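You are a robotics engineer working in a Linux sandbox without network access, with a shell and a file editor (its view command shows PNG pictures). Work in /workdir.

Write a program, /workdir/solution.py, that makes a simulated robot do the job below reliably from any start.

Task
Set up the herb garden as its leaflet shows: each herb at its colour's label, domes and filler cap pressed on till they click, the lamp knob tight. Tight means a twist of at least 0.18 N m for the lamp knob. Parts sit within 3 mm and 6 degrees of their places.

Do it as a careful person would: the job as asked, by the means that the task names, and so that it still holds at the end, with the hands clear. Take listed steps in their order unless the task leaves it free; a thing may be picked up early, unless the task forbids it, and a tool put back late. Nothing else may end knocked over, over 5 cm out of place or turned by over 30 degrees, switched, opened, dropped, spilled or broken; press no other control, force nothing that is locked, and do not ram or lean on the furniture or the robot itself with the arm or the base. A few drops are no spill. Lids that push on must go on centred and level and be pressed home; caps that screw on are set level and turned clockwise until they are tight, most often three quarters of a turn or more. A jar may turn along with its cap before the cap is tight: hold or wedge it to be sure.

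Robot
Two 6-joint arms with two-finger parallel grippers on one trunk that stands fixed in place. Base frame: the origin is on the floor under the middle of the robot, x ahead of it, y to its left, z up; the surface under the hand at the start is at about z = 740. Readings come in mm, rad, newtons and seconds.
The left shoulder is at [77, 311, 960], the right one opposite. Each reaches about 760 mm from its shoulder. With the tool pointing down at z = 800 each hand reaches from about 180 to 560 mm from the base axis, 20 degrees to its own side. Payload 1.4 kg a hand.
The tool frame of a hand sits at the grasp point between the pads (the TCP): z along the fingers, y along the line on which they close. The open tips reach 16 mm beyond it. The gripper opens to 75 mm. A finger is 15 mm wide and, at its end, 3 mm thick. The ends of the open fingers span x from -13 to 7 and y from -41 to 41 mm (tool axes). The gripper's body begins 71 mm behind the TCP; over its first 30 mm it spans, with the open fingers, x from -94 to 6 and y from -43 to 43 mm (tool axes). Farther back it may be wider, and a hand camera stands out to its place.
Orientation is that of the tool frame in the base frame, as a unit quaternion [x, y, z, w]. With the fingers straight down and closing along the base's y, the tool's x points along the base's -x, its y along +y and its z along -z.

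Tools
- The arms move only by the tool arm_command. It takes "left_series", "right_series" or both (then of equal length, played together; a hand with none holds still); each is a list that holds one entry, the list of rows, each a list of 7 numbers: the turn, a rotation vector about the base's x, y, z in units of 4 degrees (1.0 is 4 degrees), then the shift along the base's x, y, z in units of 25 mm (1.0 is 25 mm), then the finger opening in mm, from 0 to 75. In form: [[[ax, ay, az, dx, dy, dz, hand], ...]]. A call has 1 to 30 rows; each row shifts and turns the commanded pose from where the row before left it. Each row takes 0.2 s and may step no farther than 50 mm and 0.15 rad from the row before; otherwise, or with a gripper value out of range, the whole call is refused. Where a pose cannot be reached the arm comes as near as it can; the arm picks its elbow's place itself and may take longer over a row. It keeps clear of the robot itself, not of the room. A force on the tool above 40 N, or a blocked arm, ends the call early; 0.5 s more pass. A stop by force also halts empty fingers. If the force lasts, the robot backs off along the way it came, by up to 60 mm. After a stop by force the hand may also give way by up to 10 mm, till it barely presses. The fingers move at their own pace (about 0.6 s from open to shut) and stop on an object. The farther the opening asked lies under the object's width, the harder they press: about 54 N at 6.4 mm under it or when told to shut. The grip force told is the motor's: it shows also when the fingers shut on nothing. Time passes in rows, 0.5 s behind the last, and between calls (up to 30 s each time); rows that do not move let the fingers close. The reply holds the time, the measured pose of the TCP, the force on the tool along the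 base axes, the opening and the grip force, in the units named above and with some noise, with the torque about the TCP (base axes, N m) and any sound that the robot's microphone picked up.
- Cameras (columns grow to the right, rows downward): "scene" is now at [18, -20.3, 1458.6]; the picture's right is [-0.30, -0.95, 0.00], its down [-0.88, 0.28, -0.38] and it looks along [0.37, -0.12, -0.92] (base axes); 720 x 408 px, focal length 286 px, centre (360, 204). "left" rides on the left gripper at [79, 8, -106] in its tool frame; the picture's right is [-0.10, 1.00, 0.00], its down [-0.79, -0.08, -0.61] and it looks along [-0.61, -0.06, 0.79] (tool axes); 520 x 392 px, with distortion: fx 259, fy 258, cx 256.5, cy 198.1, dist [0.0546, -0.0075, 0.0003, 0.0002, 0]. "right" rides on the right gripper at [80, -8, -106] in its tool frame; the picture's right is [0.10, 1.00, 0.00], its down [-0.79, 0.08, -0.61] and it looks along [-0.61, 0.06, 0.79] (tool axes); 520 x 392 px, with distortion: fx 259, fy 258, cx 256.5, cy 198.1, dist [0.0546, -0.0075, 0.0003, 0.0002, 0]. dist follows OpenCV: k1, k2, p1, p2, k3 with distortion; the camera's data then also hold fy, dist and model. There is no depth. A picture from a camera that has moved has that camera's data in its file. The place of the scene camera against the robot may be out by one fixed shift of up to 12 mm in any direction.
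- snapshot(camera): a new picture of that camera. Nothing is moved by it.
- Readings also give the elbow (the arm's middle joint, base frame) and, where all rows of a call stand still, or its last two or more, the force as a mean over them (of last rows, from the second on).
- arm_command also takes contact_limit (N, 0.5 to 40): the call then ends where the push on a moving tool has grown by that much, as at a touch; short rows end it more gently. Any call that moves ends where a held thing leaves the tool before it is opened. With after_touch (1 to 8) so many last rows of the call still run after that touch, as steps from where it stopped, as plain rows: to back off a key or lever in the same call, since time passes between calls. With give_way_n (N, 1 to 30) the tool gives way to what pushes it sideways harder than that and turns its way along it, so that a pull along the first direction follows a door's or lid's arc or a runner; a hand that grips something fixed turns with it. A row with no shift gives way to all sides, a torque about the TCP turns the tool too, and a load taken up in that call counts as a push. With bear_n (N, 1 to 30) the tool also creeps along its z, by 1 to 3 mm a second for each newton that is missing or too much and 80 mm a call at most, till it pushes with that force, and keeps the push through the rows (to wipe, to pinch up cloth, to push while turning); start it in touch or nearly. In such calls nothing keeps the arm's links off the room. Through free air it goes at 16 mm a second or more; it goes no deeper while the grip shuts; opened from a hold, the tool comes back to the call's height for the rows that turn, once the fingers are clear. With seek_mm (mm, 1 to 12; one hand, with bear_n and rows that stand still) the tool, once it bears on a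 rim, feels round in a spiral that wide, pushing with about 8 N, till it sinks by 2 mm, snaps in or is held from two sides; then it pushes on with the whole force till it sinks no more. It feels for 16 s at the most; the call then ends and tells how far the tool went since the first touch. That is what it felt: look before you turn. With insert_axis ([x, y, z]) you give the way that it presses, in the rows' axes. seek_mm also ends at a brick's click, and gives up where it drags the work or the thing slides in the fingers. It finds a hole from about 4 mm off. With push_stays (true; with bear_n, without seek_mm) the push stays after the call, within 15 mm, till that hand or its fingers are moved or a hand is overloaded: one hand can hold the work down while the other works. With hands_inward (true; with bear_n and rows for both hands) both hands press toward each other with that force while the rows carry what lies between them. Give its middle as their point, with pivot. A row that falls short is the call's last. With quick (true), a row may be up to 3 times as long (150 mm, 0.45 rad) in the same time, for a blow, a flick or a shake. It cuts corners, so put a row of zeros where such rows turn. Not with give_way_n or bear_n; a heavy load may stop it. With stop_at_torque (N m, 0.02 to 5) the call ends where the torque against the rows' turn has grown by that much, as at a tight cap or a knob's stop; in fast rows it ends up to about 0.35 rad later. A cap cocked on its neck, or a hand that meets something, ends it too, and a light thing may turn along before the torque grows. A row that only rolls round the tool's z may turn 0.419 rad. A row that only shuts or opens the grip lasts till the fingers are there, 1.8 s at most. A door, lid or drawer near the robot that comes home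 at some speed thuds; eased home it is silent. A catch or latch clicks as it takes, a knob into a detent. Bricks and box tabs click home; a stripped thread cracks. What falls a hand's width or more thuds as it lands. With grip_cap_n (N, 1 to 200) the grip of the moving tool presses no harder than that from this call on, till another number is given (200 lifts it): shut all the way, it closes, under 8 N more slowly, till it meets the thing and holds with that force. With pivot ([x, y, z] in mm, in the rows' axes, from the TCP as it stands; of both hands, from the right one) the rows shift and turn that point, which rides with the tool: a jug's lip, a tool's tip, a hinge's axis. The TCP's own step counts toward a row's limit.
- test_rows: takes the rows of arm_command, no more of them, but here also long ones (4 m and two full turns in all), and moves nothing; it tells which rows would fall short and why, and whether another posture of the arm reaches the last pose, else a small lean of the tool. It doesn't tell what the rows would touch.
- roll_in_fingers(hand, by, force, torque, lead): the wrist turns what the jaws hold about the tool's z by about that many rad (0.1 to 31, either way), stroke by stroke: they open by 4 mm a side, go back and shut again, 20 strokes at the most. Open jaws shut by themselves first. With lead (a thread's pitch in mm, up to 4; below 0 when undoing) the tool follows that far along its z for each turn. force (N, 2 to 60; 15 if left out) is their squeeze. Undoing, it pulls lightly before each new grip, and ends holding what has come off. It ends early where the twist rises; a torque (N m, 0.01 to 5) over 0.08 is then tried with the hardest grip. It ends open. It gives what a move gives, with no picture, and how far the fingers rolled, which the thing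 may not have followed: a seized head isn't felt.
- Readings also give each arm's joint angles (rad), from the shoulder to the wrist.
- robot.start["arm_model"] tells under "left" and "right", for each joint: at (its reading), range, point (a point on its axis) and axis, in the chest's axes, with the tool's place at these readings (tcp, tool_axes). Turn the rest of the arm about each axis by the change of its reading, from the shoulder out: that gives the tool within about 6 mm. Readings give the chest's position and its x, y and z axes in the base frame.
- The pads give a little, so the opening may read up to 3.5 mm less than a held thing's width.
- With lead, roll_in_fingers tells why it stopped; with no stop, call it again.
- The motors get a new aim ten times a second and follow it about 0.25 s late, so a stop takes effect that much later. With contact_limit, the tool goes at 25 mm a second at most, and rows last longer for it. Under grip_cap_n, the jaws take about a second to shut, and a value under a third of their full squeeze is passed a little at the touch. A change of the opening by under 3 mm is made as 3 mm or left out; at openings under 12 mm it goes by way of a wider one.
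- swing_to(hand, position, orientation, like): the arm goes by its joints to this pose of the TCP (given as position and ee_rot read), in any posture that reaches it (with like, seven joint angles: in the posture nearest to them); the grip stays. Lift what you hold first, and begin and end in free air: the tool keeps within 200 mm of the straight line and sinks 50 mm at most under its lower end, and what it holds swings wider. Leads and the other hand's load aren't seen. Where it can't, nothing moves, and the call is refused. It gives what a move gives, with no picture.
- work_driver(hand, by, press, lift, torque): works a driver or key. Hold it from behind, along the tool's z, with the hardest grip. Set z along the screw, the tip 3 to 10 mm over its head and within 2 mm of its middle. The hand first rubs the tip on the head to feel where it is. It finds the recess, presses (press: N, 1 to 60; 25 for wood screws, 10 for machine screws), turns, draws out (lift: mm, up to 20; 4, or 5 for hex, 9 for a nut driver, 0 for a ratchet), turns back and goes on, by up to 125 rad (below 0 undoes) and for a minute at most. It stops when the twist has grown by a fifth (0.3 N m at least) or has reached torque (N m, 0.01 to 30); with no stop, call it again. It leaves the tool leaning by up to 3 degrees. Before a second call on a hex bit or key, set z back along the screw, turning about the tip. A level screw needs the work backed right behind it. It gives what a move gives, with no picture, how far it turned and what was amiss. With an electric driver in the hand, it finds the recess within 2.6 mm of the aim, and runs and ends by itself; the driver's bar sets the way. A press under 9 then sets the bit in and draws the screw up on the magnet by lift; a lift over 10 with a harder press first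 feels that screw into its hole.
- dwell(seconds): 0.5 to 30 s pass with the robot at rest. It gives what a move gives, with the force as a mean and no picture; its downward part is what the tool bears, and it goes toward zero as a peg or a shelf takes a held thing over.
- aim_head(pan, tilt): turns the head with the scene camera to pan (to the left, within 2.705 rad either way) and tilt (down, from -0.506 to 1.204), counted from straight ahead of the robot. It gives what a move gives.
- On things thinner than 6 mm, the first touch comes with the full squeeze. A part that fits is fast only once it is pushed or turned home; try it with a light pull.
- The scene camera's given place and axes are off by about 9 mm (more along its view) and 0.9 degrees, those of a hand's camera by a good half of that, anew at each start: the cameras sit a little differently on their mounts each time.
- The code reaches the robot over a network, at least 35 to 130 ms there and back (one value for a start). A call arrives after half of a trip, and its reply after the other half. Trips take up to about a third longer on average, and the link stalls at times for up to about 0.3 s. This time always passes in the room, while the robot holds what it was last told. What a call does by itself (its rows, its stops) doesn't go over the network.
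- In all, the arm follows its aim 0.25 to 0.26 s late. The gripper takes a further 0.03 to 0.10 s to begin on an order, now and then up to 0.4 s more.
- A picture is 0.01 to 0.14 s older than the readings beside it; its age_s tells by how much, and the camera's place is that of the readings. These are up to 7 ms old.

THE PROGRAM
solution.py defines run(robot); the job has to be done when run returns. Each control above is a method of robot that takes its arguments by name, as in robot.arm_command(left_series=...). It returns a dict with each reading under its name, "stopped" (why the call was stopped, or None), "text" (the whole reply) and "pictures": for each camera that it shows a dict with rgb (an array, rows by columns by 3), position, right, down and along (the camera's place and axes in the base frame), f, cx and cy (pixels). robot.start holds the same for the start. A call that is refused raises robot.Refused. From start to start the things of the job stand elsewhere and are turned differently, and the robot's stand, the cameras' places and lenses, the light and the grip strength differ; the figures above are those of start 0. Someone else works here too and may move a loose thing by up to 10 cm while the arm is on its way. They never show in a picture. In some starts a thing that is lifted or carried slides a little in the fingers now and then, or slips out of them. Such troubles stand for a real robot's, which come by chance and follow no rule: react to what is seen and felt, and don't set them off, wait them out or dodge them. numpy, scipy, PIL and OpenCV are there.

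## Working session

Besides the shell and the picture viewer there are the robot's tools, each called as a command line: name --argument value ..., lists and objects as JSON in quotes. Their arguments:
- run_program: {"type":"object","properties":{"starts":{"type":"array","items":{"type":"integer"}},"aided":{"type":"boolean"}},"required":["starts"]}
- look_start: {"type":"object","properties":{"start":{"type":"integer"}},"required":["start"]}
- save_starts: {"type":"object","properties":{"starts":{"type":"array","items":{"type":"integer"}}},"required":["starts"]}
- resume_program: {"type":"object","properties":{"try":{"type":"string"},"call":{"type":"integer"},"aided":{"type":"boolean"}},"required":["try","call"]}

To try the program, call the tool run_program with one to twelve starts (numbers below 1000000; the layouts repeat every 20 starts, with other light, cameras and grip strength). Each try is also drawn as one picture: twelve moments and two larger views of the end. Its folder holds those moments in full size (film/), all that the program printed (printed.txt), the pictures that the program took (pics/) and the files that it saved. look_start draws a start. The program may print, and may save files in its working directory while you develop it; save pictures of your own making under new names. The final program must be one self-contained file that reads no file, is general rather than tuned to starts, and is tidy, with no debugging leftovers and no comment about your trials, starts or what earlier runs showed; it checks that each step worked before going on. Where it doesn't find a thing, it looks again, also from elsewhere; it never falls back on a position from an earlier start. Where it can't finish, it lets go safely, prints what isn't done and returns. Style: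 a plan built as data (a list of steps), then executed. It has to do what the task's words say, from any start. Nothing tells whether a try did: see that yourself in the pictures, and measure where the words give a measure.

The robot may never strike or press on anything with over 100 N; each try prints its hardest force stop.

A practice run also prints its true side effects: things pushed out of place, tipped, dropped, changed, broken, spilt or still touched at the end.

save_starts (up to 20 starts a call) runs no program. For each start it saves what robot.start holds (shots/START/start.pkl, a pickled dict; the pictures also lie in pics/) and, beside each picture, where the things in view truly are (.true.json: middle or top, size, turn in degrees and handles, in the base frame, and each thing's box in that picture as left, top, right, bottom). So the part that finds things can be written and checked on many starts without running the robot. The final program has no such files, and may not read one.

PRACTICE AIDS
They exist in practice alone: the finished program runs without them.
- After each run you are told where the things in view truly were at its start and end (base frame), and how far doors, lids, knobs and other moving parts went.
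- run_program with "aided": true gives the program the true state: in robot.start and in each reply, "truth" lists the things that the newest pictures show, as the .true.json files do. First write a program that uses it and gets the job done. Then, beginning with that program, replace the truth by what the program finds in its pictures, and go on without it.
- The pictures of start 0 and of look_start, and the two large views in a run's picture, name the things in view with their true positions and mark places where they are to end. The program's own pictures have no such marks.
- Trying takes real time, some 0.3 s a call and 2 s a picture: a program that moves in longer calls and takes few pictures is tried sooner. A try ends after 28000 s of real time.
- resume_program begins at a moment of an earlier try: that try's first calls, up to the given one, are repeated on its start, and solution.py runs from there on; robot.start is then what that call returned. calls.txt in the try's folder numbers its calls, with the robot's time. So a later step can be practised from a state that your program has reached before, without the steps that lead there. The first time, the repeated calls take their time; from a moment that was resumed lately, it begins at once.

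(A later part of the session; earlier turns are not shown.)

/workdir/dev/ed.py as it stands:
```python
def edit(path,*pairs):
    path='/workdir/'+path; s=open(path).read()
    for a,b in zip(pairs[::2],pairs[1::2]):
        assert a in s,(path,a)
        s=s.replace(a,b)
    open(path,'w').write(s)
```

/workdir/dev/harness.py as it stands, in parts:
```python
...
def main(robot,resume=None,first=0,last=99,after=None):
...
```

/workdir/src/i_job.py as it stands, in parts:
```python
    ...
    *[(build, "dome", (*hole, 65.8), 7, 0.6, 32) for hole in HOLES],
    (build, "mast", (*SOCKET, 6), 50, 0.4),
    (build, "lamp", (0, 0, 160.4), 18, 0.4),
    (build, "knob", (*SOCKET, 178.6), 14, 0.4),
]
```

```bash
cd /workdir; cat dev/harness.py dev/ed.py dev/lk.py dev/zm.py dev/zr.py dev/t19.py dev/t20.py; ls runs runs/017_start0 | head -80
```

```text
import sys,os,pickle,time,traceback; sys.path[:0]=['/workdir/src']
import numpy as np, cv2
import i_job as J
from i_job import *
from vis import draw
np.set_printoptions(precision=1,suppress=True,linewidth=200)
NAMES={'deck':'grow deck','lamp':'grow lamp','mast':'lamp mast','pump':'water pump','filter':'pump filter','basket':'grow basket','cap':'filler cap','dome':'grow dome','knob':'lamp knob','tank':'garden tank',**{h:h+' plug' for h in HERBS}}
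LOG=open('log.txt','w')
def log(*a): print(*a,file=LOG,flush=True)
class Proxy:
    def __init__(s,r): s.r=r; s.start=r.start; s.Refused=r.Refused; s.n=0; s.truth=None; s.clock=0
    def __getattr__(s,k):
        f=getattr(s.r,k)
        def g(**kw):
            s.n+=1; rep=f(**kw)
            if rep.get('truth') is not None: s.truth=rep['truth']['things'] if isinstance(rep['truth'],dict) else rep['truth']
            s.clock=rep.get('clock',s.clock)
            for l in rep['text'].split('\n'):
                if 'heard' in l.lower() or 'crack' in l.lower() or 'heard' in l.lower() or 'click' in l.lower() or 'thud' in l.lower(): log('  SOUND',s.n,l[:300])
            if rep.get('stopped'): log('  STOP',s.n,rep['stopped'])
            s.last=rep
            return rep
        return g
def true_of(R,t):
    c=[np.array(e['centre'],float) for e in R.truth or [] if e['name'].startswith(NAMES.get(t.name,'?'))]
    return min(c,key=lambda p:np.linalg.norm(p-t.middle)) if c else None
_look=Bench.look
def look(B,arm,focus=None,placed=None,**k):
    R=B.robot; p0=arm.pose; g0=arm.grasp; f0=focus.pose if focus else None; t0=time.time()
    sh=_look(B,arm,focus,placed,**k); D=np.repeat([1,57.3],3)
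    who=sys._getframe(1).f_code.co_name+'<'+sys._getframe(2).f_code.co_name
    s='%d %.0fs %s %s tcp%s fix%s w%.1f'%(R.n,R.clock,who,arm.side[0],arm.pose[:3,3].round(),between(p0,arm.pose)*D,arm.width)
    if focus: s+=' | %s %.2f/%d d%s'%(focus.name,*share_of(sh,B.group(focus)),(between(f0,focus.pose)*D)[[0,1,5]])
    part=arm.held or placed
    if part:
        s+=' | %s %.2f/%d'%(part.name,*sh[part])
        if arm.held and np.abs(g0-arm.grasp).max()>1e-4: s+=' SLID%s'%(between(g0,arm.grasp)*D)
        rel=inverse(B.named('tank')[0].pose)@part.pose; s+=' rel%s%s'%(rel[:3,3],np.degrees(spin_of(rel@pose(turn=about('z',-yaw_of(rel)*(part.kind.folds==0))))))
    for t in (focus,part):
        if t is not None and true_of(R,t) is not None: s+=' E:%s%s'%(t.name[:3],t.middle-true_of(R,t)-B.__dict__.get('E0',0))
    import re; log(re.sub(r' +',' ',s).replace('[ ','[').replace(' ]',']').replace('-0. ','0 ').replace('. ',' ').replace('.]',']').replace('servo<','').replace('<build','').replace('<main',''))
    os.makedirs('looks',exist_ok=True); cv2.imwrite('looks/%04d.jpg'%R.n,draw(B.outline,1.5),[1,88])
    pickle.dump((B.raw,state(B),arm.side,R.truth),open('looks/%04d.pkl'%R.n,'wb'))
    return sh
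Bench.look=look
def snap(B,c):
    B.raw=dict(B.robot.snapshot(camera=c)['pictures'][c]); return Picture(B.raw)
Bench.snap=snap
def state(B):
    ix=lambda t:None if t is None else B.things.index(t)
    return dict(things=[(t.name,t.pose,ix(t.host)) for t in B.things],arms=[{**{k:v for k,v in vars(a).items() if k not in('robot','chain','held','heard')},'held':ix(a.held)} for a in B.arms],
        rest={k:v for k,v in vars(B).items() if k not in('robot','things','arms','outline','raw','scene')},n=B.robot.n)
def restore(B,S):
    B.things=[Thing(n,T) for n,T,_ in S['things']]; vars(B).update(S['rest'])
    for t,(_,_,h) in zip(B.things,S['things']): t.host=None if h is None else B.things[h]
    B.named('deck')[0].shape=Shape(deck_solids(B.herbs))
    if B.named('deck')[0].host: B.named('tank')[0].shape=TANK_IN_SHADE
    for a,d in zip(B.arms,S['arms']): vars(a).update(d); a.held=None if d['held'] is None else B.things[d['held']]
    B.robot.n=S['n']
    for t in B.things:
        if t.host:
            rel=inverse(t.host.pose)@t.pose; c=[p[2] for p in J.PLAN if len(p)>2 and p[1] in (t.name,'plug'*(t.name in HERBS))]
            t.pose=t.host.pose@pose(min(c,key=lambda p:np.linalg.norm(rel[:3,3]-p)),about('z',yaw_of(rel) if t.kind.folds==0 else 180*round(yaw_of(rel)/180)))
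def main(robot,resume=None,first=0,last=99,after=None):
    R=Proxy(robot)
    if resume: R.start={**pickle.load(open('/workdir/shots/0/start.pkl','rb')),**pickle.load(open(f'/workdir/runs/{resume}/start.pkl','rb'))}
    pickle.dump({k:v for k,v in R.start.items()},open('start.pkl','wb'))
    B=Bench(R); t0=time.time()
    try:
        if resume: restore(B,pickle.load(open(f'/workdir/runs/{resume}/state{first}.pkl','rb')))
        else:
            B.survey()
            if R.truth: B.E0=np.mean([t.middle-true_of(R,t) for t in B.things if t.name in HERBS and true_of(R,t) is not None],0)
            log('survey level',B.level,B.__dict__.get('E0'))
        for k,(f,*a) in list(enumerate(J.PLAN))+[(len(J.PLAN),(None,))]:
            if k<first: continue
            pickle.dump(state(B),open(f'state{k}.pkl','wb')); log('== STEP',k,'call',R.n,a[:2])
            if k>last or f is None: break
            f(B,*a)
        if after: after(B)
    except Exception: traceback.print_exc(limit=-3,file=sys.stdout); log(traceback.format_exc())
    print('calls',R.n,'clock %.0f real %.0f'%(R.clock,time.time()-t0))
def edit(path,*pairs):
    path='/workdir/'+path; s=open(path).read()
    for a,b in zip(pairs[::2],pairs[1::2]):
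        assert a in s,(path,a)
        s=s.replace(a,b)
    open(path,'w').write(s)
import sys,glob,cv2,numpy as np
from vis import grid
run=glob.glob('/workdir/runs/%s_start*'%sys.argv[1].zfill(3)) if '_' not in sys.argv[1] else ['/workdir/runs/'+sys.argv[1]]
ims=[]
for n in sys.argv[2:]:
    im=cv2.imread('%s/looks/%04d.jpg'%(run[0],int(n))); cv2.putText(im,n,(5,25),0,0.9,(0,255,255),2); ims.append(im)
cv2.imwrite('/workdir/pics/m.png',grid(ims,2))
import sys,glob,pickle,cv2,numpy as np
from vis import grid
# zm.py run x y w h zoom n...
run=glob.glob('/workdir/runs/%s*'%sys.argv[1])[0]; x,y,w,h,z=map(int,sys.argv[2:7]); ims=[];ov=[]
for n in sys.argv[7:]:
    raw=np.asarray(pickle.load(open('%s/looks/%04d.pkl'%(run,int(n)),'rb'))[0]['rgb'])[::-1,::-1,::-1]
    im=cv2.resize(raw[y:y+h,x:x+w],None,fx=z,fy=z,interpolation=cv2.INTER_CUBIC); im=(255*(im/255)**0.7).astype(np.uint8); cv2.putText(im,n,(5,25),0,0.8,(0,255,255),2); ims.append(im)
    o=cv2.imread('%s/looks/%04d.jpg'%(run,int(n))); ov.append(cv2.resize(o[int(y*1.5):int((y+h)*1.5),int(x*1.5):int((x+w)*1.5)],im.shape[1::-1],interpolation=cv2.INTER_CUBIC))
cv2.imwrite('/workdir/pics/m.png',grid(ims+ov,len(ims)))
import sys,glob,pickle,cv2,numpy as np
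from vis import grid
# zr.py zoom cols run:n:x:y:w:h ...  (raw crops, upright)
z=int(sys.argv[1]); ims=[]
for k in sys.argv[3:]:
    run,n,x,y,w,h=k.split(':'); x,y,w,h=map(int,(x,y,w,h)); run=glob.glob('/workdir/runs/%s*'%run)[0]
    raw=np.asarray(pickle.load(open('%s/looks/%04d.pkl'%(run,int(n)),'rb'))[0]['rgb'])[::-1,::-1,::-1]
    im=cv2.resize(raw[y:y+h,x:x+w],None,fx=z,fy=z,interpolation=cv2.INTER_CUBIC); cv2.putText(im,n,(5,25),0,0.8,(0,255,255),2); ims.append(im)
cv2.imwrite('/workdir/pics/m.png',grid(ims,int(sys.argv[2])))
from vis import *
from f_bench import *
TRUE['knob']=[(582,195)]
print(len(hand_points(30)))
class R: 
    def __init__(s,st): s.start=st
for s in map(int,sys.argv[1:]):
    st=pickle.load(open(f'/workdir/shots/{s}/start.pkl','rb')); B=Bench(R(st))
    L=pickle.load(open(f'/workdir/runs/010_start{s}/log.pkl','rb')); t0=time.time()
    Q=[Picture(L[i][2]) for i in (0,1,2,3,5,6,7)]; E=[L[i] for i in (1,2,3,5,6,7)]
    B.robot.aim_head=lambda **k:None
    Arm.glide=lambda *a:None
    def fingers(a,o):
        e=E.pop(0); a.q=a.chain.solve(e[3][0],a.q)[0]; a.width=e[3][2]
    Arm.fingers=fingers; B.snap=lambda c:Q.pop(0) if c!='scene' or len(Q)==7 else Picture(L[0][2])
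    g=B.gather
    def gather(p,sc=()):
        g(p,sc); print(B.lacking(),end=' ')
    B.gather=gather
    B.survey()
    D=np.array([t.pose[:2,3]-min(TRUE[t.name],key=lambda q:np.hypot(*(q-t.pose[:2,3]))) for t in B.things])
    print(s,'level %.1f'%B.level,D.mean(0),D.std(0),np.abs(D-D.mean(0)).max(0),B.herbs,[round(yaw_of(t.pose)) for t in B.things if t.kind.folds],'%.0fs'%(time.time()-t0))
from vis import *
from g_way import *
TRUE['knob']=[(582,195)]
class R: 
    def __init__(s,st): s.start=st
B=Bench(R(pickle.load(open('/workdir/shots/0/start.pkl','rb')))); B.things=layout(); B.level=749
pts=np.vstack([carry(t.pose,t.shape.points) for t in B.things]); B.extent=np.array([pts.min(0),pts.max(0)])[:,:2]
tank,=B.named('tank')
def go(t,goal,rise):
    t0=time.time()
    try:
        arm,tool,w,g=choose_grasp(B,t,goal,rise)
    except Trouble as e: print(e); t.pose=goal; return
    r=Relief(B,[t]); a,b=t.pose@tool,g@tool
    print(t.name,arm.side,'tilt %.0f yaw %.0f -> %.0f w %.0f'%(180-lean_of(a),yaw_of(a),yaw_of(b),w),'room',r.room([a],hand_points(w+16)),r.room([b],hand_points(w+8)),'%.1fs'%(time.time()-t0)); t.pose=g
d,=B.named("deck"); d.pose=pose((393,-255,800)); B.arms[1].held=d; go(tank,pose((393,-40,749)),30); B.arms[1].held=None
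tank.pose=pose((393,-40,749)); d,=B.named('deck'); d.pose=pose((393,-40,749))
T=tank.pose; tank.pose=pose((558,-40,749)); d2=pose((570,-40,749)); tank.pose=pose((393,-40,600)); go(d,d2,30); tank.pose=T
S=lambda *a:T@pose(a)
go(B.named('filter')[0],S(0,-24,5.5),30); go(B.named('pump')[0],S(0,22,5.5),30); go(d,S(0,0,49.4),30); go(B.named('cap')[0],S(-44,0,55.2),30)
for t,h in zip(B.named('basket'),HOLES): go(t,S(*h,23.1),50)
for n,h in zip(('dill','basil','chive','thyme'),HOLES): go(B.named(n)[0],S(*h,26.1),60)
for t,h in zip(B.named('dome'),HOLES): go(t,S(*h,61.2),40)
go(B.named('mast')[0],S(84.7,0,25),45); go(B.named('lamp')[0],S(0,0,160.4),45); go(B.named('knob')[0],S(84.7,0,178.6),25)
runs:
002_start1
003_start1
004_start1
005_start1
006_start2
007_start1
007_start3
007_start4
007_start5
007_start6
007_start7
007_start8
007_start9
008_start2
008_start4
009_start2
010_start0
010_start10
010_start11
010_start12
010_start3
011_start0
012_start0
013_start0
014_start0
014_start3
015_start0
015_start3
016_start0
017_start0

runs/017_start0:
calls.txt
film
film.png
log.txt
looks
pics
printed.txt
solution.py
start.pkl
state14.pkl
state15.pkl
state16.pkl
state17.pkl
state18.pkl
```

```bash
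cd /workdir; cat runs/017_start0/log.txt | cut -c1-260 | tail -90; cat runs/017_start0/printed.txt | tail -30; cat dev/vis.py
```

```text
== STEP 14 call 474 ['dome', (36, 52, 65.8)]
476 658s take r tcp[362 -308 816] fix[2.4 -6.1 3 -0.7 0.1 0.5] w63.2 | dome 0.77/65 d[-0.3 -0.6 0] E:dom[0.5 -3 -0.1]
479 661s take r tcp[357 -303 775] fix[-1.4 -2.7 1.2 -0.4 -0.2 -0.5] w63.2 | dome 0.63/74 d[-0.4 0.2 0] E:dom[0.1 -2.8 -0.1]
481 662s take r tcp[360 -301 772] fix[1.1 0.3 -2.1 0.4 -0.1 0.3] w63.2 | dome 0.73/78 d[-1.3 -0.5 0] E:dom[-1.3 -3.3 -0.1]
485 665s take r tcp[357 -299 773] fix[-0.4 -0.4 -0.3 0.3 0 -0.1] w63.2 | dome 0.68/75 d[-0.9 -0.3 0] E:dom[-2.2 -3.6 -0.1]
487 667s take r tcp[359 -299 773] fix[-0.3 -0.1 0.2 0.1 0.1 0.2] w46.0 | dome 0.67/57 d[-0.1 0.1 0] E:dom[-2.3 -4.5 -0.1]
490 676s lower r tcp[433 21 878] fix[-2.2 7.8 -3 0.7 0.3 -0.8] w46.0 | tank 0.64/687 d[-0.9 0.1 -0.2] | dome 0.57/28 rel[36.8 59.8 104.8][0.9 -0.1 0] E:dom[-1.5 0.3 -0.3]
494 680s lower r tcp[430 15 848] fix[-0.4 1.6 -1.1 -0.2 -0.1 -0] w47.6 | tank 0.63/677 d[-0.5 0.3 -0.2] | dome 0.35/20 rel[34.7 53.3 74.1][-0.2 0.1 0] E:dom[-1.9 0.4 -1]
498 684s lower r tcp[431 15 849] fix[-0.5 0.9 0.3 0 -0.1 0.1] w47.3 | tank 0.62/672 d[-0.2 0.1 -0.1] | dome 0.40/20 rel[35.7 53 76][0 -0.1 -0] E:dom[-2.1 1.1 -1.1]
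502 687s lower r tcp[431 14 850] fix[0 0 1 0 -0.1 -0] w47.3 | tank 0.63/662 d[0 0.1 -0] | dome 0.40/20 rel[36 51.7 76.1][0 -0.1 -0] E:dom[-1.8 0.9 -1]
504 689s lower r tcp[431 14 839] fix[0.1 0 -0.4 -0.1 0.1 0] w47.3 | tank 0.59/691 d[0 -0.1 0.1] | dome 0.35/20 rel[35.8 51.5 66][-0.3 0.3 -0] E:dom[-1.9 0.7 -1.1]
507 693s build r tcp[430 13 863] fix[-0.4 0.9 -0.2 -0.2 0.2 0.3] w58.5 | tank 0.68/636 d[0.9 0.4 0.2] | dome 1.00/23 rel[35.6 50.7 67.3][-0.9 0.3 0] E:dom[-1.4 0.6 0.2]
512 701s press r tcp[437 15 871] fix[0.2 -2.2 0.1 0.4 -0.3 -0.3] w0.0 | tank 0.70/562 d[-0.6 -0.3 -0.1]
516 704s press r tcp[435 14 867] fix[-1 -0.7 -1.2 -0.2 0.1 -0.1] w0.0 | tank 0.68/610 d[-0.1 0 -0]
  SOUND 519 heard: snap
520 707s press r tcp[437 15 865] fix[2.4 0.6 1 0 -0.2 -0.1] w0.0 | tank 0.69/595 d[-0.1 0 0]
== STEP 15 call 529 ['dome', (-26, -52, 65.8)]
531 724s take r tcp[438 -221 816] fix[1.2 -2.2 4.5 -1.1 0.5 0.9] w63.4 | dome 0.68/62 d[-0.9 0.1 0] E:dom[0 -1.5 -0.1]
537 730s take r tcp[439 -218 774] fix[-0.8 -1.9 -0.8 0.3 0.3 0.2] w63.4 | dome 0.77/66 d[-0.2 0 0] E:dom[-0.3 -1.5 -0.1]
539 732s take r tcp[440 -218 776] fix[-0.4 -0.1 -0.4 0 -0.1 -0] w46.0 | dome 0.65/57 d[-0.6 0.1 0] E:dom[-1.9 -0.7 -1.1]
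542 739s lower r tcp[370 -86 897] fix[0.6 3.7 -0.9 0.7 -0.3 -0.8] w46.0 | tank 0.83/924 d[1.1 -0.1 0.2] | dome 0.00/12 rel[-26.9 -47.8 121.5][0.8 -0.1 0] E:dom[-0.7 1.2 -1.6]
544 742s lower r tcp[370 -89 852] fix[-0.6 0.4 -0.2 0.1 0 0.3] w47.6 | tank 0.89/861 d[0.1 -0.5 0.1] | dome 0.00/0 rel[-26.7 -50.7 76.1][0.3 0.1 0] E:dom[-1.2 -0.2 -2]
548 745s lower r tcp[371 -90 852] fix[0.2 -0.2 0.7 0.1 -0.1 0.1] w47.6 | tank 0.90/857 d[0 -0.1 -0] | dome 0.00/0 rel[-26.2 -51.4 76][0.2 0 0] E:dom[-0.8 0 -2.1]
550 747s lower r tcp[371 -91 843] fix[0.1 -0.3 -0.3 0 0.1 -0] w47.6 | tank 0.88/853 d[0 -0.1 -0] | dome 0.00/0 rel[-25.8 -52.5 66.9][-0.2 0.1 -0] E:dom[-0.4 0 -2.2]
553 750s build r tcp[372 -92 873] fix[-0.7 0.1 -0.3 0 0 0.2] w58.5 | tank 0.87/834 d[0.2 -0.3 0.1] | dome 0.00/0 rel[-26.1 -52.2 66.9][-0.2 0.1 -0] E:dom[-0.4 0 -0.2]
556 756s press r tcp[376 -91 868] fix[0.9 -0.9 -0.3 0 0 -0.3] w0.0 | tank 0.90/858 d[-0.2 0.1 -0]
558 758s press r tcp[375 -91 867] fix[0.8 -0.7 -0.1 -0.1 0 -0.1] w0.0 | tank 0.91/857 d[0 0 -0]
  SOUND 561 heard: snap
== STEP 16 call 562 ['dome', (-26, 52, 65.8)]
564 768s take r tcp[441 -302 814] fix[2.2 -3.7 2.1 -1.1 -0.2 0.6] w63.2 | dome 0.74/65 d[0.1 -0.4 0] E:dom[1.2 -2.4 -0.1]
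567 770s take r tcp[439 -301 773] fix[-0.5 0.1 -1 0 0.3 -0] w63.2 | dome 0.65/66 d[0.3 0.1 0] E:dom[1.5 -2.3 -0.1]
571 774s take r tcp[442 -301 776] fix[-1.4 -1.3 -0.5 0.3 -0.1 -0.2] w63.2 | dome 0.71/66 d[-0.5 0 0] E:dom[0.9 -2.3 -0.1]
573 775s take r tcp[440 -301 775] fix[0 -0.5 1 0.1 -0.3 -0.1] w63.2 | dome 0.72/65 d[-0.1 -0.1 0] E:dom[0.8 -2.3 -0.1]
575 777s take r tcp[443 -301 772] fix[3.3 0.1 -2.9 -0.1 -0.4 0.3] w46.0 | dome 0.83/58 d[-0.7 0 0] E:dom[0.1 -2.6 -0.1]
578 786s lower r tcp[369 19 884] fix[-4.7 6.4 0.1 0.9 1 -0.5] w46.0 | tank 0.83/681 d[0 0.5 0.1] | dome 0.68/19 rel[-29 57 112.1][0.8 0.7 0] E:dom[-64.5 5.4 46]
582 790s lower r tcp[369 14 847] fix[-1.6 2 -0.2 0.1 0 0.3] w47.3 | tank 0.86/582 d[-0.1 -0.1 -0.2] | dome 0.90/10 rel[-29.2 51.4 74.9][-0.1 0.5 -0] E:dom[-64.7 0 8.8]
586 794s lower r tcp[371 13 846] fix[-0.1 -0.5 -0.2 -0.1 0 -0.1] w47.3 | tank 0.86/593 d[-0.1 0.1 -0] | dome 0.90/10 rel[-26.7 51 74.5][-0.1 0 -0] E:dom[-62.5 -0.2 8.4]
590 797s lower r tcp[372 14 847] fix[0.5 -0.1 0.8 0 -0.1 -0.1] w47.3 | tank 0.85/584 d[-0.1 0.1 -0] | dome 0.89/9 rel[-26 51.5 75.1][0 0 0] E:dom[-61.8 0.4 9]
592 799s lower r tcp[373 15 845] fix[1.4 -1.1 0 0.1 0 -0.3] w47.3 | tank 0.85/584 d[0 0.1 -0] | dome 1.00/9 rel[-24.5 52.8 73.2][0.4 -0.4 -0] E:dom[-60.4 1.6 7.1]
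597 804s lower r tcp[370 14 846] fix[-0.6 0 -0.3 -0.1 0.1 0.1] w47.3 | tank 0.86/594 d[0 0 0] | dome 1.00/10 rel[-27.3 51.3 74.3][-0.3 0.3 -0] E:dom[-63.1 0.2 8.2]
601 807s lower r tcp[370 14 848] fix[-0.2 0.2 -0.3 0.1 0.1 -0] w47.3 | tank 0.86/576 d[0 -0.2 -0.1] | dome 0.90/10 rel[-27.5 51.1 75.7][-0.1 0.2 -0] E:dom[-63.3 -0.1 9.6]
604 810s lower r tcp[372 15 847] fix[0.5 0 -0.1 0.1 0 -0.1] w47.3 | tank 0.85/583 d[0 0.2 0] | dome 1.00/9 rel[-25.9 52.1 75.4][-0.2 0 0] E:dom[-61.8 1 9.3]
606 812s lower r tcp[373 16 844] fix[-0.5 0.9 1.1 0 -0.2 0.2] w47.6 | tank 0.85/605 d[0 0 0] | dome 1.00/9 rel[-24.5 53.9 72.6][0.3 -0.5 -0] E:dom[-60.5 2.6 6.5]
611 816s lower r tcp[372 14 846] fix[0.2 -0.6 -1 -0.1 0.1 -0.1] w47.3 | tank 0.85/594 d[0.1 0 0.1] | dome 0.70/10 rel[-25.9 51.6 74][-0.3 0.1 -0] E:dom[-61.8 0.5 7.9]
615 820s lower r tcp[372 15 847] fix[-0.4 0.5 0.2 -0.1 -0.1 0] w47.3 | tank 0.85/588 d[0 0 -0] | dome 1.00/9 rel[-25.5 52.6 74.8][0 0 -0] E:dom[-61.3 1.4 8.7]
617 822s lower r tcp[372 15 842] fix[-0.1 0.1 0.4 0.1 -0.1 -0] w47.3 | tank 0.83/603 d[-0.1 0 -0.1] | dome 1.00/9 rel[-25.4 52.6 70.5][0.2 -0.2 -0] E:dom[-61.3 1.4 4.4]
621 825s lower r tcp[371 14 846] fix[-0.1 -0.1 -0.8 -0.1 0.2 0] w47.3 | tank 0.86/591 d[0 0 0] | dome 0.90/10 rel[-26.7 51.8 74.1][-0.1 0.2 -0] E:dom[-62.5 0.6 8]
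624 828s lower r tcp[371 14 848] fix[-0.2 -0.4 -0.1 0 0.1 0] w47.3 | tank 0.86/571 d[0 -0.1 -0] | dome 1.00/9 rel[-26.9 51.8 76.1][0.2 0 0] E:dom[-62.8 0.4 10]
626 830s lower r tcp[371 14 842] fix[0.4 -0.3 0.6 0.1 0 -0.1] w47.3 | tank 0.84/610 d[0.1 0.1 0] | dome 1.00/9 rel[-26.1 51.5 70.1][0.3 -0.4 -0] E:dom[-62.1 0.2 4]
631 834s lower r tcp[373 16 849] fix[0.4 -0.3 0.4 0.1 0 -0.1] w47.3 | tank 0.83/593 d[-0.1 0 0] | dome 1.00/9 rel[-24.9 53.4 77.4][0.2 -0.3 -0] E:dom[-60.9 2 11.3]
635 838s lower r tcp[372 15 846] fix[-0.2 0.5 -0.4 -0.1 0 0.1] w47.3 | tank 0.85/586 d[0 -0.1 -0] | dome 0.90/10 rel[-25.9 53.1 74][-0.1 -0.1 0] E:dom[-61.8 1.8 7.9]
639 841s lower r tcp[372 16 847] fix[-0.2 0.7 0.4 0 -0.2 0.1] w47.3 | tank 0.86/599 d[-0.1 0.1 0] | dome 0.99/9 rel[-25.5 53.8 75.2][0.1 -0.2 -0] E:dom[-61.5 2.5 9.1]
641 843s lower r tcp[373 16 844] fix[0.1 -0.1 -0.1 0 0 0] w47.3 | tank 0.85/606 d[0.1 0.1 -0.1] | dome 0.90/10 rel[-25.1 53.7 71.7][0.1 -0.2 -0] E:dom[-60.9 2.6 5.6]
646 848s lower r tcp[370 13 846] fix[-1.2 0.5 -0.4 0 0.1 0.1] w47.3 | tank 0.86/604 d[0 0 0.1] | dome 0.89/9 rel[-27.4 50.4 73.7][-0.4 0.4 -0] E:dom[-63.2 -0.5 7.6]
650 851s lower r tcp[373 13 850] fix[0.5 -0.8 -0.3 -0.1 0 -0.1] w47.3 | tank 0.82/616 d[-0.1 -0.1 0] | dome 0.95/9 rel[-24.3 51.2 78][0.3 -0.2 -0] E:dom[-60.4 -0.1 11.9]
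654 855s lower r tcp[372 13 847] fix[0.6 -0.4 -0.4 0 0 -0.1] w47.3 | tank 0.85/592 d[0 0 -0] | dome 0.89/10 rel[-25.2 50.4 75][0 0.1 -0] E:dom[-61.2 -0.8 8.9]
656 857s lower r tcp[375 15 843] fix[1 0.2 1.1 0.1 -0.1 -0.1] w47.3 | tank 0.83/589 d[0.1 0.2 -0] | dome 0.70/11 rel[-22.6 53.2 70.9][0.7 -0.7 -0] E:dom[-58.6 2 4.8]
661 862s lower r tcp[372 16 846] fix[-1.2 0.3 -1 -0.2 0.1 0.2] w47.3 | tank 0.85/584 d[0 0 0] | dome 0.90/10 rel[-25.8 53.3 74.1][-0.1 0.1 -0] E:dom[-61.7 2.3 8]
663 863s lower r tcp[372 16 848] fix[-0.6 0.9 0.4 0.1 0 0.1] w47.3 | tank 0.84/605 d[0 0 -0] | dome 0.78/9 rel[-25.5 54 75.8][0.2 -0.1 -0] E:dom[-61.4 2.8 9.7]
667 866s lower r tcp[373 16 849] fix[0.1 -0.4 -0.2 0 0 -0] w47.3 | tank 0.82/616 d[0 0 0] | dome 0.95/9 rel[-24.4 54.1 77][0.1 -0.2 -0] E:dom[-60.3 2.9 10.9]
669 869s lower r tcp[372 15 842] fix[0.1 0.4 0.6 0.1 -0.1 0] w47.3 | tank 0.84/601 d[0.1 0.1 0] | dome 0.89/9 rel[-25.1 52.4 70.2][0.1 -0.1 -0] E:dom[-61 1.3 4.1]
672 871s lower r tcp[372 14 848] fix[1.1 -1.4 -0.9 -0.1 0.1 -0.2] w47.3 | tank 0.86/587 d[0 -0.1 0] | dome 0.56/9 rel[-25.9 51.5 75.9][-0.1 0.1 -0] E:dom[-61.8 0.3 9.8]
675 874s lower r tcp[370 15 849] fix[0.2 -0.4 0.8 0.1 0 -0.2] w47.3 | tank 0.85/568 d[-0.1 -0.2 -0.1] | dome 0.87/9 rel[-27.1 52.9 76.8][0.1 -0.1 -0] E:dom[-63.1 1.5 10.7]
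677 876s lower r tcp[371 15 842] fix[0.1 0.2 0.6 0 -0.1 0.2] w47.3 | tank 0.85/589 d[0.3 0 0.1] | dome 0.60/10 rel[-27 53 70.4][-0.2 -0.4 0] E:dom[-62.9 1.7 4.3]
681 880s lower r tcp[372 14 848] fix[-1.3 1.2 -0.8 -0.1 -0.1 0.2] w47.3 | tank 0.86/579 d[-0.1 0.1 0] | dome 0.67/9 rel[-25.8 52.1 76.1][0 0 0] E:dom[-61.7 0.8 10]
685 883s lower r tcp[373 14 847] fix[0.1 0.4 0.5 -0.1 -0.1 0.1] w47.3 | tank 0.85/580 d[0 0.1 -0.1] | dome 0.89/9 rel[-24.5 51.5 75.3][0 -0.1 -0] E:dom[-60.4 0.4 9.2]
687 885s lower r tcp[372 14 842] fix[-0.4 0.1 0 0 0.1 0] w47.3 | tank 0.85/614 d[0 0.1 -0.1] | dome 0.62/8 rel[-25.9 51.2 69.6][0.2 0 -0] E:dom[-61.7 0.1 3.5]
689 887s lower r tcp[372 14 842] fix[0.5 -0.4 0 0.1 0 -0.2] w47.3 | tank 0.85/613 d[0 0 0] | dome 0.62/8 rel[-25.8 51.3 69.6][0.2 0 -0] E:dom[-61.7 0.3 3.5]
691 888s lower r tcp[371 14 840] fix[0.9 -1.1 -0.3 0 0.1 -0.1] w47.6 | tank 0.85/629 d[0.1 0.1 0.1] | dome 0.67/9 rel[-26.9 51 68.1][-0.1 0.1 -0] E:dom[-62.6 0.1 2]
693 890s lower r tcp[371 14 840] fix[0.3 0.3 1 0.1 -0.1 -0.1] w47.3 | tank 0.84/618 d[0.1 -0.2 -0.1] | dome 0.67/9 rel[-27.2 51 67.7][-0.2 0 0] E:dom[-62.9 0 1.6]
695 892s lower r tcp[371 14 836] fix[-0.7 0.6 -0.1 0.1 0 0.1] w47.6 | tank 0.82/626 d[0 0 0] | dome 0.00/9 rel[-27 51.2 64.2][0.1 -0.2 -0] E:dom[-62.8 0.1 -1.9]
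699 897s build r tcp[370 13 868] fix[-0.3 -0.3 -0.6 -0.3 0 -0.1] w58.8 | tank 0.85/593 d[0.1 0 0] | dome 1.00/11 rel[-26.3 51.7 67.5][0.4 -0.2 -0] E:dom[-62.1 0.5 1.4]
704 905s press r tcp[373 16 866] fix[-0.8 -0.1 -0.3 0.2 -0.1 0.2] w0.0 | tank 0.86/553 d[-0.2 -0.3 0]
  SOUND 708 heard: snap
== STEP 17 call 709 ['mast', (85, 0, 6)]
712 922s take l tcp[567 125 874] fix[-0.9 0.7 2.6 -0.3 0.5 -0.3] w40.3 | mast 0.77/180 d[1.4 0.3 -0.2] E:mas[2.3 0.1 -0]
715 926s take l tcp[614 123 863] fix[-0.3 -2.6 0 -0.2 0 -0.8] w40.3 | mast 0.70/211 d[0.6 0 0.1] E:mas[3 0.1 -0]
717 927s take l tcp[616 125 862] fix[0.2 0.2 -0.7 -0.1 0.1 0.1] w40.3 | mast 0.71/216 d[0.5 0.1 0.1] E:mas[3.5 0.3 -0]
719 929s take l tcp[616 125 862] fix[0.6 -0.2 0.8 0 0.2 0.1] w23.7 | mast 0.72/171 d[-0.6 -0.4 0.1] E:mas[2.9 0.6 -0]
722 935s lower l tcp[474 -37 940] fix[-1 -0.1 -1.3 0.2 -0.5 0.6] w23.4 | tank 0.92/90 d[0.4 -1.8 1.2] | mast 0.59/206 SLID[0.5 -0.2 -1.4 0.3 -2.2 -0] rel[81.2 1.6 79][0.1 -2.2 -0.8] E:mas[-3.7 -0.1 1.9]
726 939s lower l tcp[480 -39 919] fix[-1 -1.5 -0.9 0.1 0.1 -0.2] w23.4 | tank 0.62/121 d[0.3 -0.2 -0.1] | mast 0.67/223 rel[82.2 0.2 58.2][0.3 0.3 -0] E:mas[-3.7 -0.2 2.2]
730 942s lower l tcp[482 -39 919] fix[-0.8 -0.5 0.4 0 0 0] w23.4 | tank 0.72/130 d[-0.3 -0.3 0.2] | mast 0.72/225 rel[85 -0.1 57.8][-0.1 0.1 -0.2] E:mas[-3.5 -0.8 1.8]
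732 944s lower l tcp[483 -39 912] fix[1.5 1.5 -0.2 0.1 -0.1 0.2] w23.4 | tank 0.58/143 d[0.1 0 -0.1] | mast 0.77/208 rel[85.1 0.2 51.3][0 0.1 0.2] E:mas[-3.3 -0.8 1.3]
734 948s lower l tcp[480 -39 888] fix[-0.5 -0.2 1.5 -0.1 -0.1 -0.1] w23.4 | tank 0.56/147 d[0 -0.2 0.1] | mast 0.77/182 rel[85.2 -0.5 27.6][-0.1 -1.2 -0.7] E:mas[-3.2 -0.3 1.6]
736 950s lower l tcp[480 -39 885] fix[-0.1 0 -0.3 0 0 -0] w23.4 | tank 0.59/143 d[0.1 0.1 -0.1] | mast 0.76/180 rel[84.9 -0.4 24.3][-0.1 -1.2 -0.6] E:mas[-3.4 -0.3 1.3]
738 953s lower l tcp[480 -39 885] fix[0.5 0.3 0.5 0 -0.2 0] w23.4 | tank 0.62/138 d[0.1 0.1 -0] | mast 0.78/180 rel[84.3 -0.3 24.2][0.1 -1 -0.7] E:mas[-3.5 -0.4 1.1]
740 956s lower l tcp[479 -39 873] fix[0.2 0 1 -0.2 -0.2 0] w23.4 | tank 0.76/172 d[0.2 1 -0.8] | mast 0.62/169 rel[81.9 0.4 12.7][0.2 -0.3 -0] E:mas[-3.6 0.1 0.7]
744 961s build l tcp[482 -41 909] fix[-0.5 -1.1 -2.2 0.1 0.5 0] w34.6 | tank 0.64/132 d[0.7 -0.5 0.4] | mast 0.68/202 rel[80.7 0.4 12][0.1 2.5 -0.6] E:mas[0.9 -0.8 -0.1]
== STEP 18 call 744 ['lamp', (0, 0, 160.4)]
 placed dome [-0.4 -1.3  1.5 -0.9  0.3 -0.3]
   pressed 8 [-3.4 -2.6  7.5] [-0.8 -1.6 -1.8] False
   pressed 12 [-2.3 -1.5  9.1] [ 0.2 -0.8 -0. ] False
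   pressed 16 [-3.3 -2.8 15.7] [-0.6 -1.2 -1. ] False
   pressed 20 [-2.7 -3.1 19.4] [-0.2 -1.4 -1.1] False
   pressed 24 [-1.5 -2.2 25.5] [-0.8 -1.9 -2.8] False
   pressed 28 [-1.7 -1.5 26.9] [-1.6 -3.2 -4.5] False
   pressed 32 [-2.9 -2.2 27.6] [-1.9 -3.4 -7.1] False
 click False
 placed dome [-0.1 -0.2  1.1 -0.2  0.1 -0. ]
   pressed 8 [-1.  -0.4 11.9] [ 0.2 -1.2  1. ] False
   pressed 12 [-1.3 -1.7 14.3] [ 1.  -2.  -0.1] True
 click True
 placed dome [-0.3 -0.3  1.7  0.4 -0.2 -0.1]
   pressed 8 [-1.6 -1.1 10. ] [-1.1 -0.5  0.8] False
   pressed 12 [-1.6  0.3 15.6] [-1.  -0.4  0.5] False
   pressed 16 [-0.2  0.  18.5] [-1.4 -0.4 -1.2] True
 click True
 placed mast [-4.3  0.4  6.   0.1  2.5 -0.6]
calls 744 clock 961 real 733
import sys; sys.path[:0]=['/workdir/src']
from d_sight import *
import pickle,time
np.set_printoptions(precision=2,suppress=True,linewidth=170)
TRUE={'deck':[(393,-40)],'tank':[(558.2,-40)],'pump':[(510,265)],'filter':[(510,191)],'cap':[(582,265)],'knob':[(582,191)],'mast':[(617,125)],'stand':[(617,125)],'lamp':[(537.4,-280)],'basket':[(x,y) for x in (362,434) for y in (191,265)],'dome':[(x,y) for x in (360,442) for y in (-215,-297)],**{n:[(x,118)] for x,n in zip((357,417,477,537),HERBS)},'holder':[(x,118) for x in (357,417,477,537)]}
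def layout(): return [Thing(n,pose((x,y,749))) for n,v in TRUE.items() for x,y in v]
def screens(T,w): return [Thing('f',T@pose((0,s*w/2,0)),SCREENS[s]) for s in (1,-1)]+[Thing('b',T,BODY)]
def draw(o,sc=2,flip=True):
    im=cv2.resize(o.picture.rgb[:,:,::-1],None,fx=sc,fy=sc,interpolation=cv2.INTER_CUBIC)
    if len(o.rows):
        px=o.lines()[1]; off,w=o.measure(2)[2:]
        for p,a,b in zip(px,off,w): cv2.circle(im,tuple(np.round(((p+0.5)*sc-0.5)*8).astype(int).tolist()),int(4*sc),(0,255,0) if b>0 and abs(a)<0.8 else (0,0,255),-1,cv2.LINE_AA,3)
    return im[::-1,::-1].copy() if flip else im
def grid(ims,cols):
    ims=list(ims); h=max(i.shape[0] for i in ims); w=max(i.shape[1] for i in ims)
    ims=[np.pad(i,((0,h-i.shape[0]),(0,w-i.shape[1]),(0,0))) for i in ims]
    while len(ims)%cols: ims.append(np.zeros_like(ims[0]))
    return np.vstack([np.hstack(ims[i:i+cols]) for i in range(0,len(ims),cols)])
```

View /workdir/runs/017_start0/film.png

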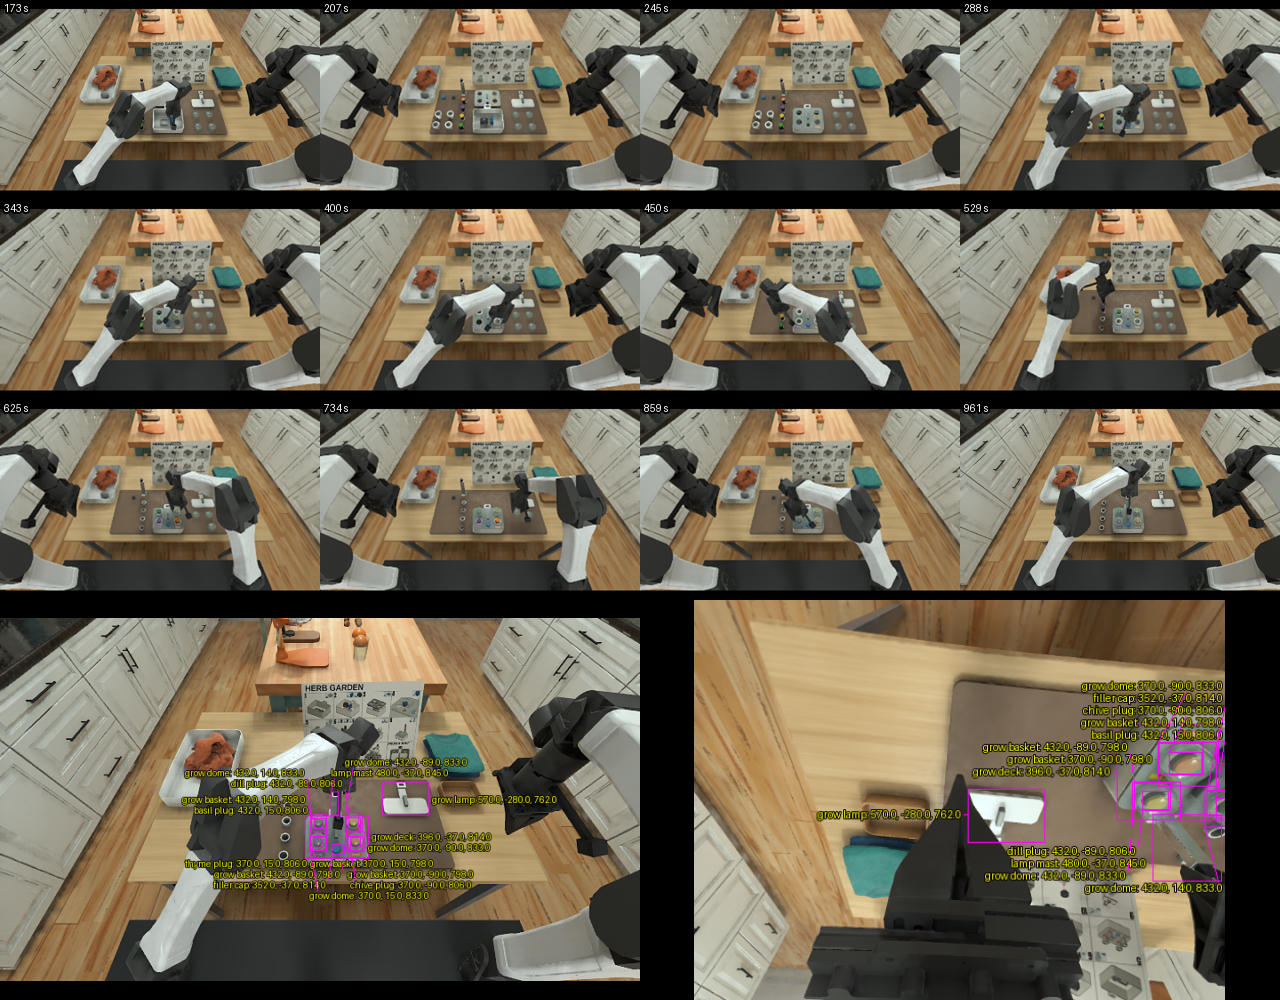

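```bash
cd /workdir; python - <<'E'
import sys; sys.path[:0]=['dev']
from ed import edit
edit('src/i_job.py','(build, "mast", (*SOCKET, 6), 50, 0.4)','(build, "mast", (*SOCKET, 12), 44, 0.4)','(0, 0, 160.4), 18','(0, 0, 147.6), 18','(*SOCKET, 178.6), 14','(*SOCKET, 166), 14')
E
cat > solution.py <<'E'
import sys; sys.path[:0]=['/workdir/src','/workdir/dev']
import harness
def run(robot):
    harness.main(robot,resume='017_start0',first=18,last=19)
E
tail -3 runs/017_start0/calls.txt | cut -c1-200
```

```text
742 958.6 s arm_command
743 960.6 s arm_command
744 960.7 s snapshot
```

resume_program --try "017_start0" --call 744 --aided true

```text
start 0: the program ran to its end; ended at 1065 s after 82 calls; force stops 0; side effects: hg knob is still touched; picture: runs/018_start0/film.png
truly, at the start (base frame, mm): water pump middle [510.0, 265.0, 771.0], turned -90.0 degrees; pump filter middle [510.0, 191.0, 766.0], turned -90.0 degrees; grow deck middle [393.0, -40.0, 763.0], turned -90.0 degrees; grow basket middle [434.0, 265.0, 773.0], turned -90.0 degrees; basil plug middle [357.0, 118.0, 777.0], turned -90.0 degrees; grow basket middle [434.0, 191.0, 773.0], turned -90.0 degrees; dill plug middle [417.0, 118.0, 777.0], turned -90.0 degrees; grow basket middle [362.0, 265.0, 773.0], turned -90.0 degrees; thyme plug middle [477.0, 118.0, 777.0], turned -90.0 degrees; grow basket middle [362.0, 191.0, 773.0], turned -90.0 degrees; chive plug middle [537.0, 118.0, 777.0], turned -90.0 degrees; lamp mast middle [617.0, 125.0, 833.0], turned -90.0 degrees; grow lamp middle [570.0, -280.0, 762.0], turned -90.0 degrees; filler cap middle [582.0, 265.0, 759.0], turned -90.0 degrees; grow dome middle [360.0, -215.0, 767.0], turned -90.0 degrees; grow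 dome middle [360.0, -297.0, 767.0], turned -90.0 degrees
truly, at the end (base frame, mm): grow deck middle [396.0, -37.0, 814.0], turned -90.0 degrees; grow basket middle [370.0, 15.0, 798.0], turned -91.0 degrees; grow basket middle [370.0, -90.0, 798.0], turned -104.0 degrees; dill plug middle [432.0, -89.0, 806.0], turned -105.0 degrees; thyme plug middle [370.0, 15.0, 806.0], turned -109.0 degrees; grow basket middle [432.0, -89.0, 798.0], turned -109.0 degrees; chive plug middle [370.0, -90.0, 806.0], turned -45.0 degrees; lamp mast middle [480.0, -39.0, 845.0], turned -90.0 degrees; grow lamp middle [426.0, -40.0, 908.0], turned -90.0 degrees; filler cap middle [352.0, -37.0, 814.0], turned -106.0 degrees; grow dome middle [432.0, -89.0, 833.0], turned -90.0 degrees; grow dome middle [370.0, -90.0, 833.0], turned -74.0 degrees; grow dome middle [370.0, 15.0, 833.0], turned -60.0 degrees; lamp knob middle [478.0, -40.0, 930.0], turned -119.0 degrees; garden tank middle [411.0, -38.0, 778.0], turned -90.0 degrees; brown board middle [492.0, -40.0, 753.0], turned -90.0 degrees
 placed lamp [-3.5 -0.3 -3.5 -0.8 -3.5 -0.3]
calls 826 clock 1065 real 167
```

```bash
cd /workdir; cat runs/018_start0/log.txt | cut -c1-260; cd dev; python lk.py 18 $(ls ../runs/018_start0/looks/*.jpg | xargs -n1 basename | sed 's/.jpg//' | awk 'NR==2||NR==5||NR==7||NR==9' | xargs)
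```

```text
== STEP 18 call 744 ['lamp', (0, 0, 147.6)]
747 972s take r tcp[552 -293 805] fix[4.4 -7.1 1.5 -0.7 0.2 -0] w26.0 | lamp 0.96/327 d[-0.1 0.1 -0] E:lam[0.2 -1.8 0.5]
752 977s take r tcp[551 -282 779] fix[-0.7 1.6 -0.1 0.1 0.1 0.4] w26.0 | lamp 0.94/357 d[0 0 0] E:lam[0.2 -1.8 0.5]
754 978s take r tcp[551 -282 778] fix[0 -0.3 -0.1 -0.4 0 0] w11.4 | lamp 0.95/295 d[0 -0.1 0] E:lam[0.1 -2.1 -0.5]
757 987s lower r tcp[408 -39 984] fix[-0.1 0.1 -0.2 1.9 0.1 -0.1] w11.4 | tank 0.75/112 d[-0.1 0.1 -0.3] | lamp 0.91/262 rel[-0.6 2.9 205.7][3.6 -1.9 0.3] E:lam[1.3 -5.5 0.2]
761 991s lower r tcp[411 -38 944] fix[0 1.5 -0.3 -0.4 0.1 -0.2] w11.4 | tank 0.73/121 d[-0.2 0.1 -0.4] | lamp 0.90/223 rel[0.9 1.2 166][-0.4 0.1 0] E:lam[1 -3.5 0.4]
765 994s lower r tcp[409 -38 947] fix[-0.6 1.6 -0.3 0 0 0.2] w11.4 | tank 0.72/121 d[0.1 0.2 -0] | lamp 0.91/227 rel[-1.3 1.7 168.4][0.1 0.1 0.4] E:lam[1 -3.8 -0.1]
769 998s lower r tcp[410 -38 946] fix[-0.6 1.4 0.1 -0.1 -0.1 -0] w11.4 | tank 0.76/125 d[-0.1 0.2 0.1] | lamp 0.94/225 rel[0 1.3 167.5][0 -0.2 -0] E:lam[1.1 -3.1 0.1]
771 1000s lower r tcp[409 -39 940] fix[-0.5 1 0.2 -0.3 -0.2 -0] w11.4 | tank 0.75/134 d[-0.1 0.2 -0.3] | lamp 0.93/223 rel[-0.8 0 161.1][-0.4 -0.3 0] E:lam[0.2 -2.2 0.8]
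773 1002s lower r tcp[410 -39 927] fix[-0.3 0.5 -0.1 -0.2 -0.1 0] w11.4 | tank 0.70/124 d[-0.1 0.3 0.1] | lamp 0.88/238 rel[0.3 -0.1 148.6][-0.3 -0.3 -0.2] E:lam[0.1 -1 0.3]
776 1005s build r tcp[411 -39 952] fix[0.9 -1.2 0.7 0.1 0.2 -0] w22.4 | tank 0.61/83 d[2.2 -0.3 -0.2] | lamp 0.88/300 rel[-3.5 -0.3 144.1][-0.8 -3.5 -0.3] E:lam[0.7 -1.6 0.6]
== STEP 19 call 776 ['knob', (85, 0, 166)]
779 1017s take l tcp[582 200 801] fix[1.6 4.2 2.4 0 0.2 0.1] w40.6 | knob 0.96/70 d[0.8 -0.3 0]
783 1021s take l tcp[579 195 767] fix[0.1 0.4 -0.2 0.1 0 0] w40.6 | knob 0.91/80 d[0.4 0.1 0]
785 1023s take l tcp[579 195 767] fix[0.2 -0.2 0.4 0.1 0 -0.2] w25.2 | knob 0.93/61 d[0.7 -0.3 0]
788 1031s lower l tcp[486 -36 966] fix[7.4 -2.6 -4.6 -0.2 3.2 0.3] w25.2 | tank 0.79/396 d[-0.5 -0.2 0.4] | knob 0.94/63 rel[92 -1.8 198.9][-1.6 1.5 -0]
792 1035s lower l tcp[478 -35 953] fix[-0.6 0.2 1.4 -0.1 0.2 -0.1] w25.2 | tank 0.79/450 d[0.2 0 0] | knob 0.90/63 rel[84.5 0.1 186.3][0 0.2 -0]
796 1038s lower l tcp[479 -35 949] fix[-0.9 -1.7 -0.4 0 0 -0.4] w25.2 | tank 0.79/447 d[0.4 0.2 -0.1] | knob 0.94/63 rel[84.3 -0.4 182][0.1 0.1 0]
800 1041s lower l tcp[478 -33 949] fix[0.7 1.2 0 0.1 0.1 0.1] w25.2 | tank 0.78/447 d[0.1 0.1 -0] | knob 0.85/63 rel[83.7 2 182.5][0.3 0.4 0]
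802 1043s lower l tcp[480 -34 947] fix[0.5 0.4 -0.5 0 0 -0] w25.2 | tank 0.78/448 d[0.2 0.2 -0] | knob 0.87/63 rel[85.4 0.1 180.1][-0.4 -0.3 0]
807 1048s lower l tcp[480 -35 955] fix[-0.4 -1 -0.3 -0.1 0.1 -0] w25.2 | tank 0.79/442 d[-0.3 -0.1 0.1] | knob 0.92/63 rel[85.8 -0.6 188][-0.2 -0.1 0]
811 1051s lower l tcp[479 -34 951] fix[-0.9 -0.4 0.4 0.1 -0.1 0] w25.2 | tank 0.78/453 d[0 0 -0.1] | knob 0.87/63 rel[84.5 0.6 184.5][0.2 0 0]
815 1054s lower l tcp[480 -34 949] fix[0.1 0.7 -0.2 0.1 0.1 0] w25.2 | tank 0.80/451 d[0.1 0.1 -0] | knob 0.87/63 rel[85.4 0.3 181.7][0.2 -0.1 -0]
817 1056s lower l tcp[481 -35 944] fix[0.2 0.2 -0.1 -0.2 -0.1 -0.2] w25.2 | tank 0.77/450 d[0.3 0.1 -0.1] | knob 0.87/63 rel[86.8 -1.2 176.8][-0.6 -0.6 0]
819 1058s lower l tcp[483 -34 938] fix[1.5 3.7 0.7 -0.9 -0.2 0.3] w25.2 | tank 0.68/447 d[1.1 0.6 -0] | knob 0.73/63 rel[87.8 -0.7 171.5][-1.6 -1.1 0]
821 1060s lower l tcp[484 -34 938] fix[0.9 1.7 1.5 -0.6 -0.3 0.1] w25.2 | tank 0.74/449 d[0.8 0.2 -0.2] | knob 0.74/63 rel[87.6 -0.4 171.7][-1.4 -0.9 0]
823 1062s lower l tcp[485 -34 938] fix[0.9 0.4 -0.7 0 0.3 0] w25.2 | tank 0.74/448 d[0.7 0.5 -0] | knob 0.74/62 rel[87.6 -0.5 171.5][-0.9 -0.2 0]
825 1064s lower l tcp[485 -33 938] fix[1.4 0.8 1.6 0 -0.2 -0] w25.2 | tank 0.74/449 d[0.4 0.3 -0] | knob 0.75/63 rel[87.7 -0.6 171.4][-0.9 -0.4 0]
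== STEP 20 call 826 []
```

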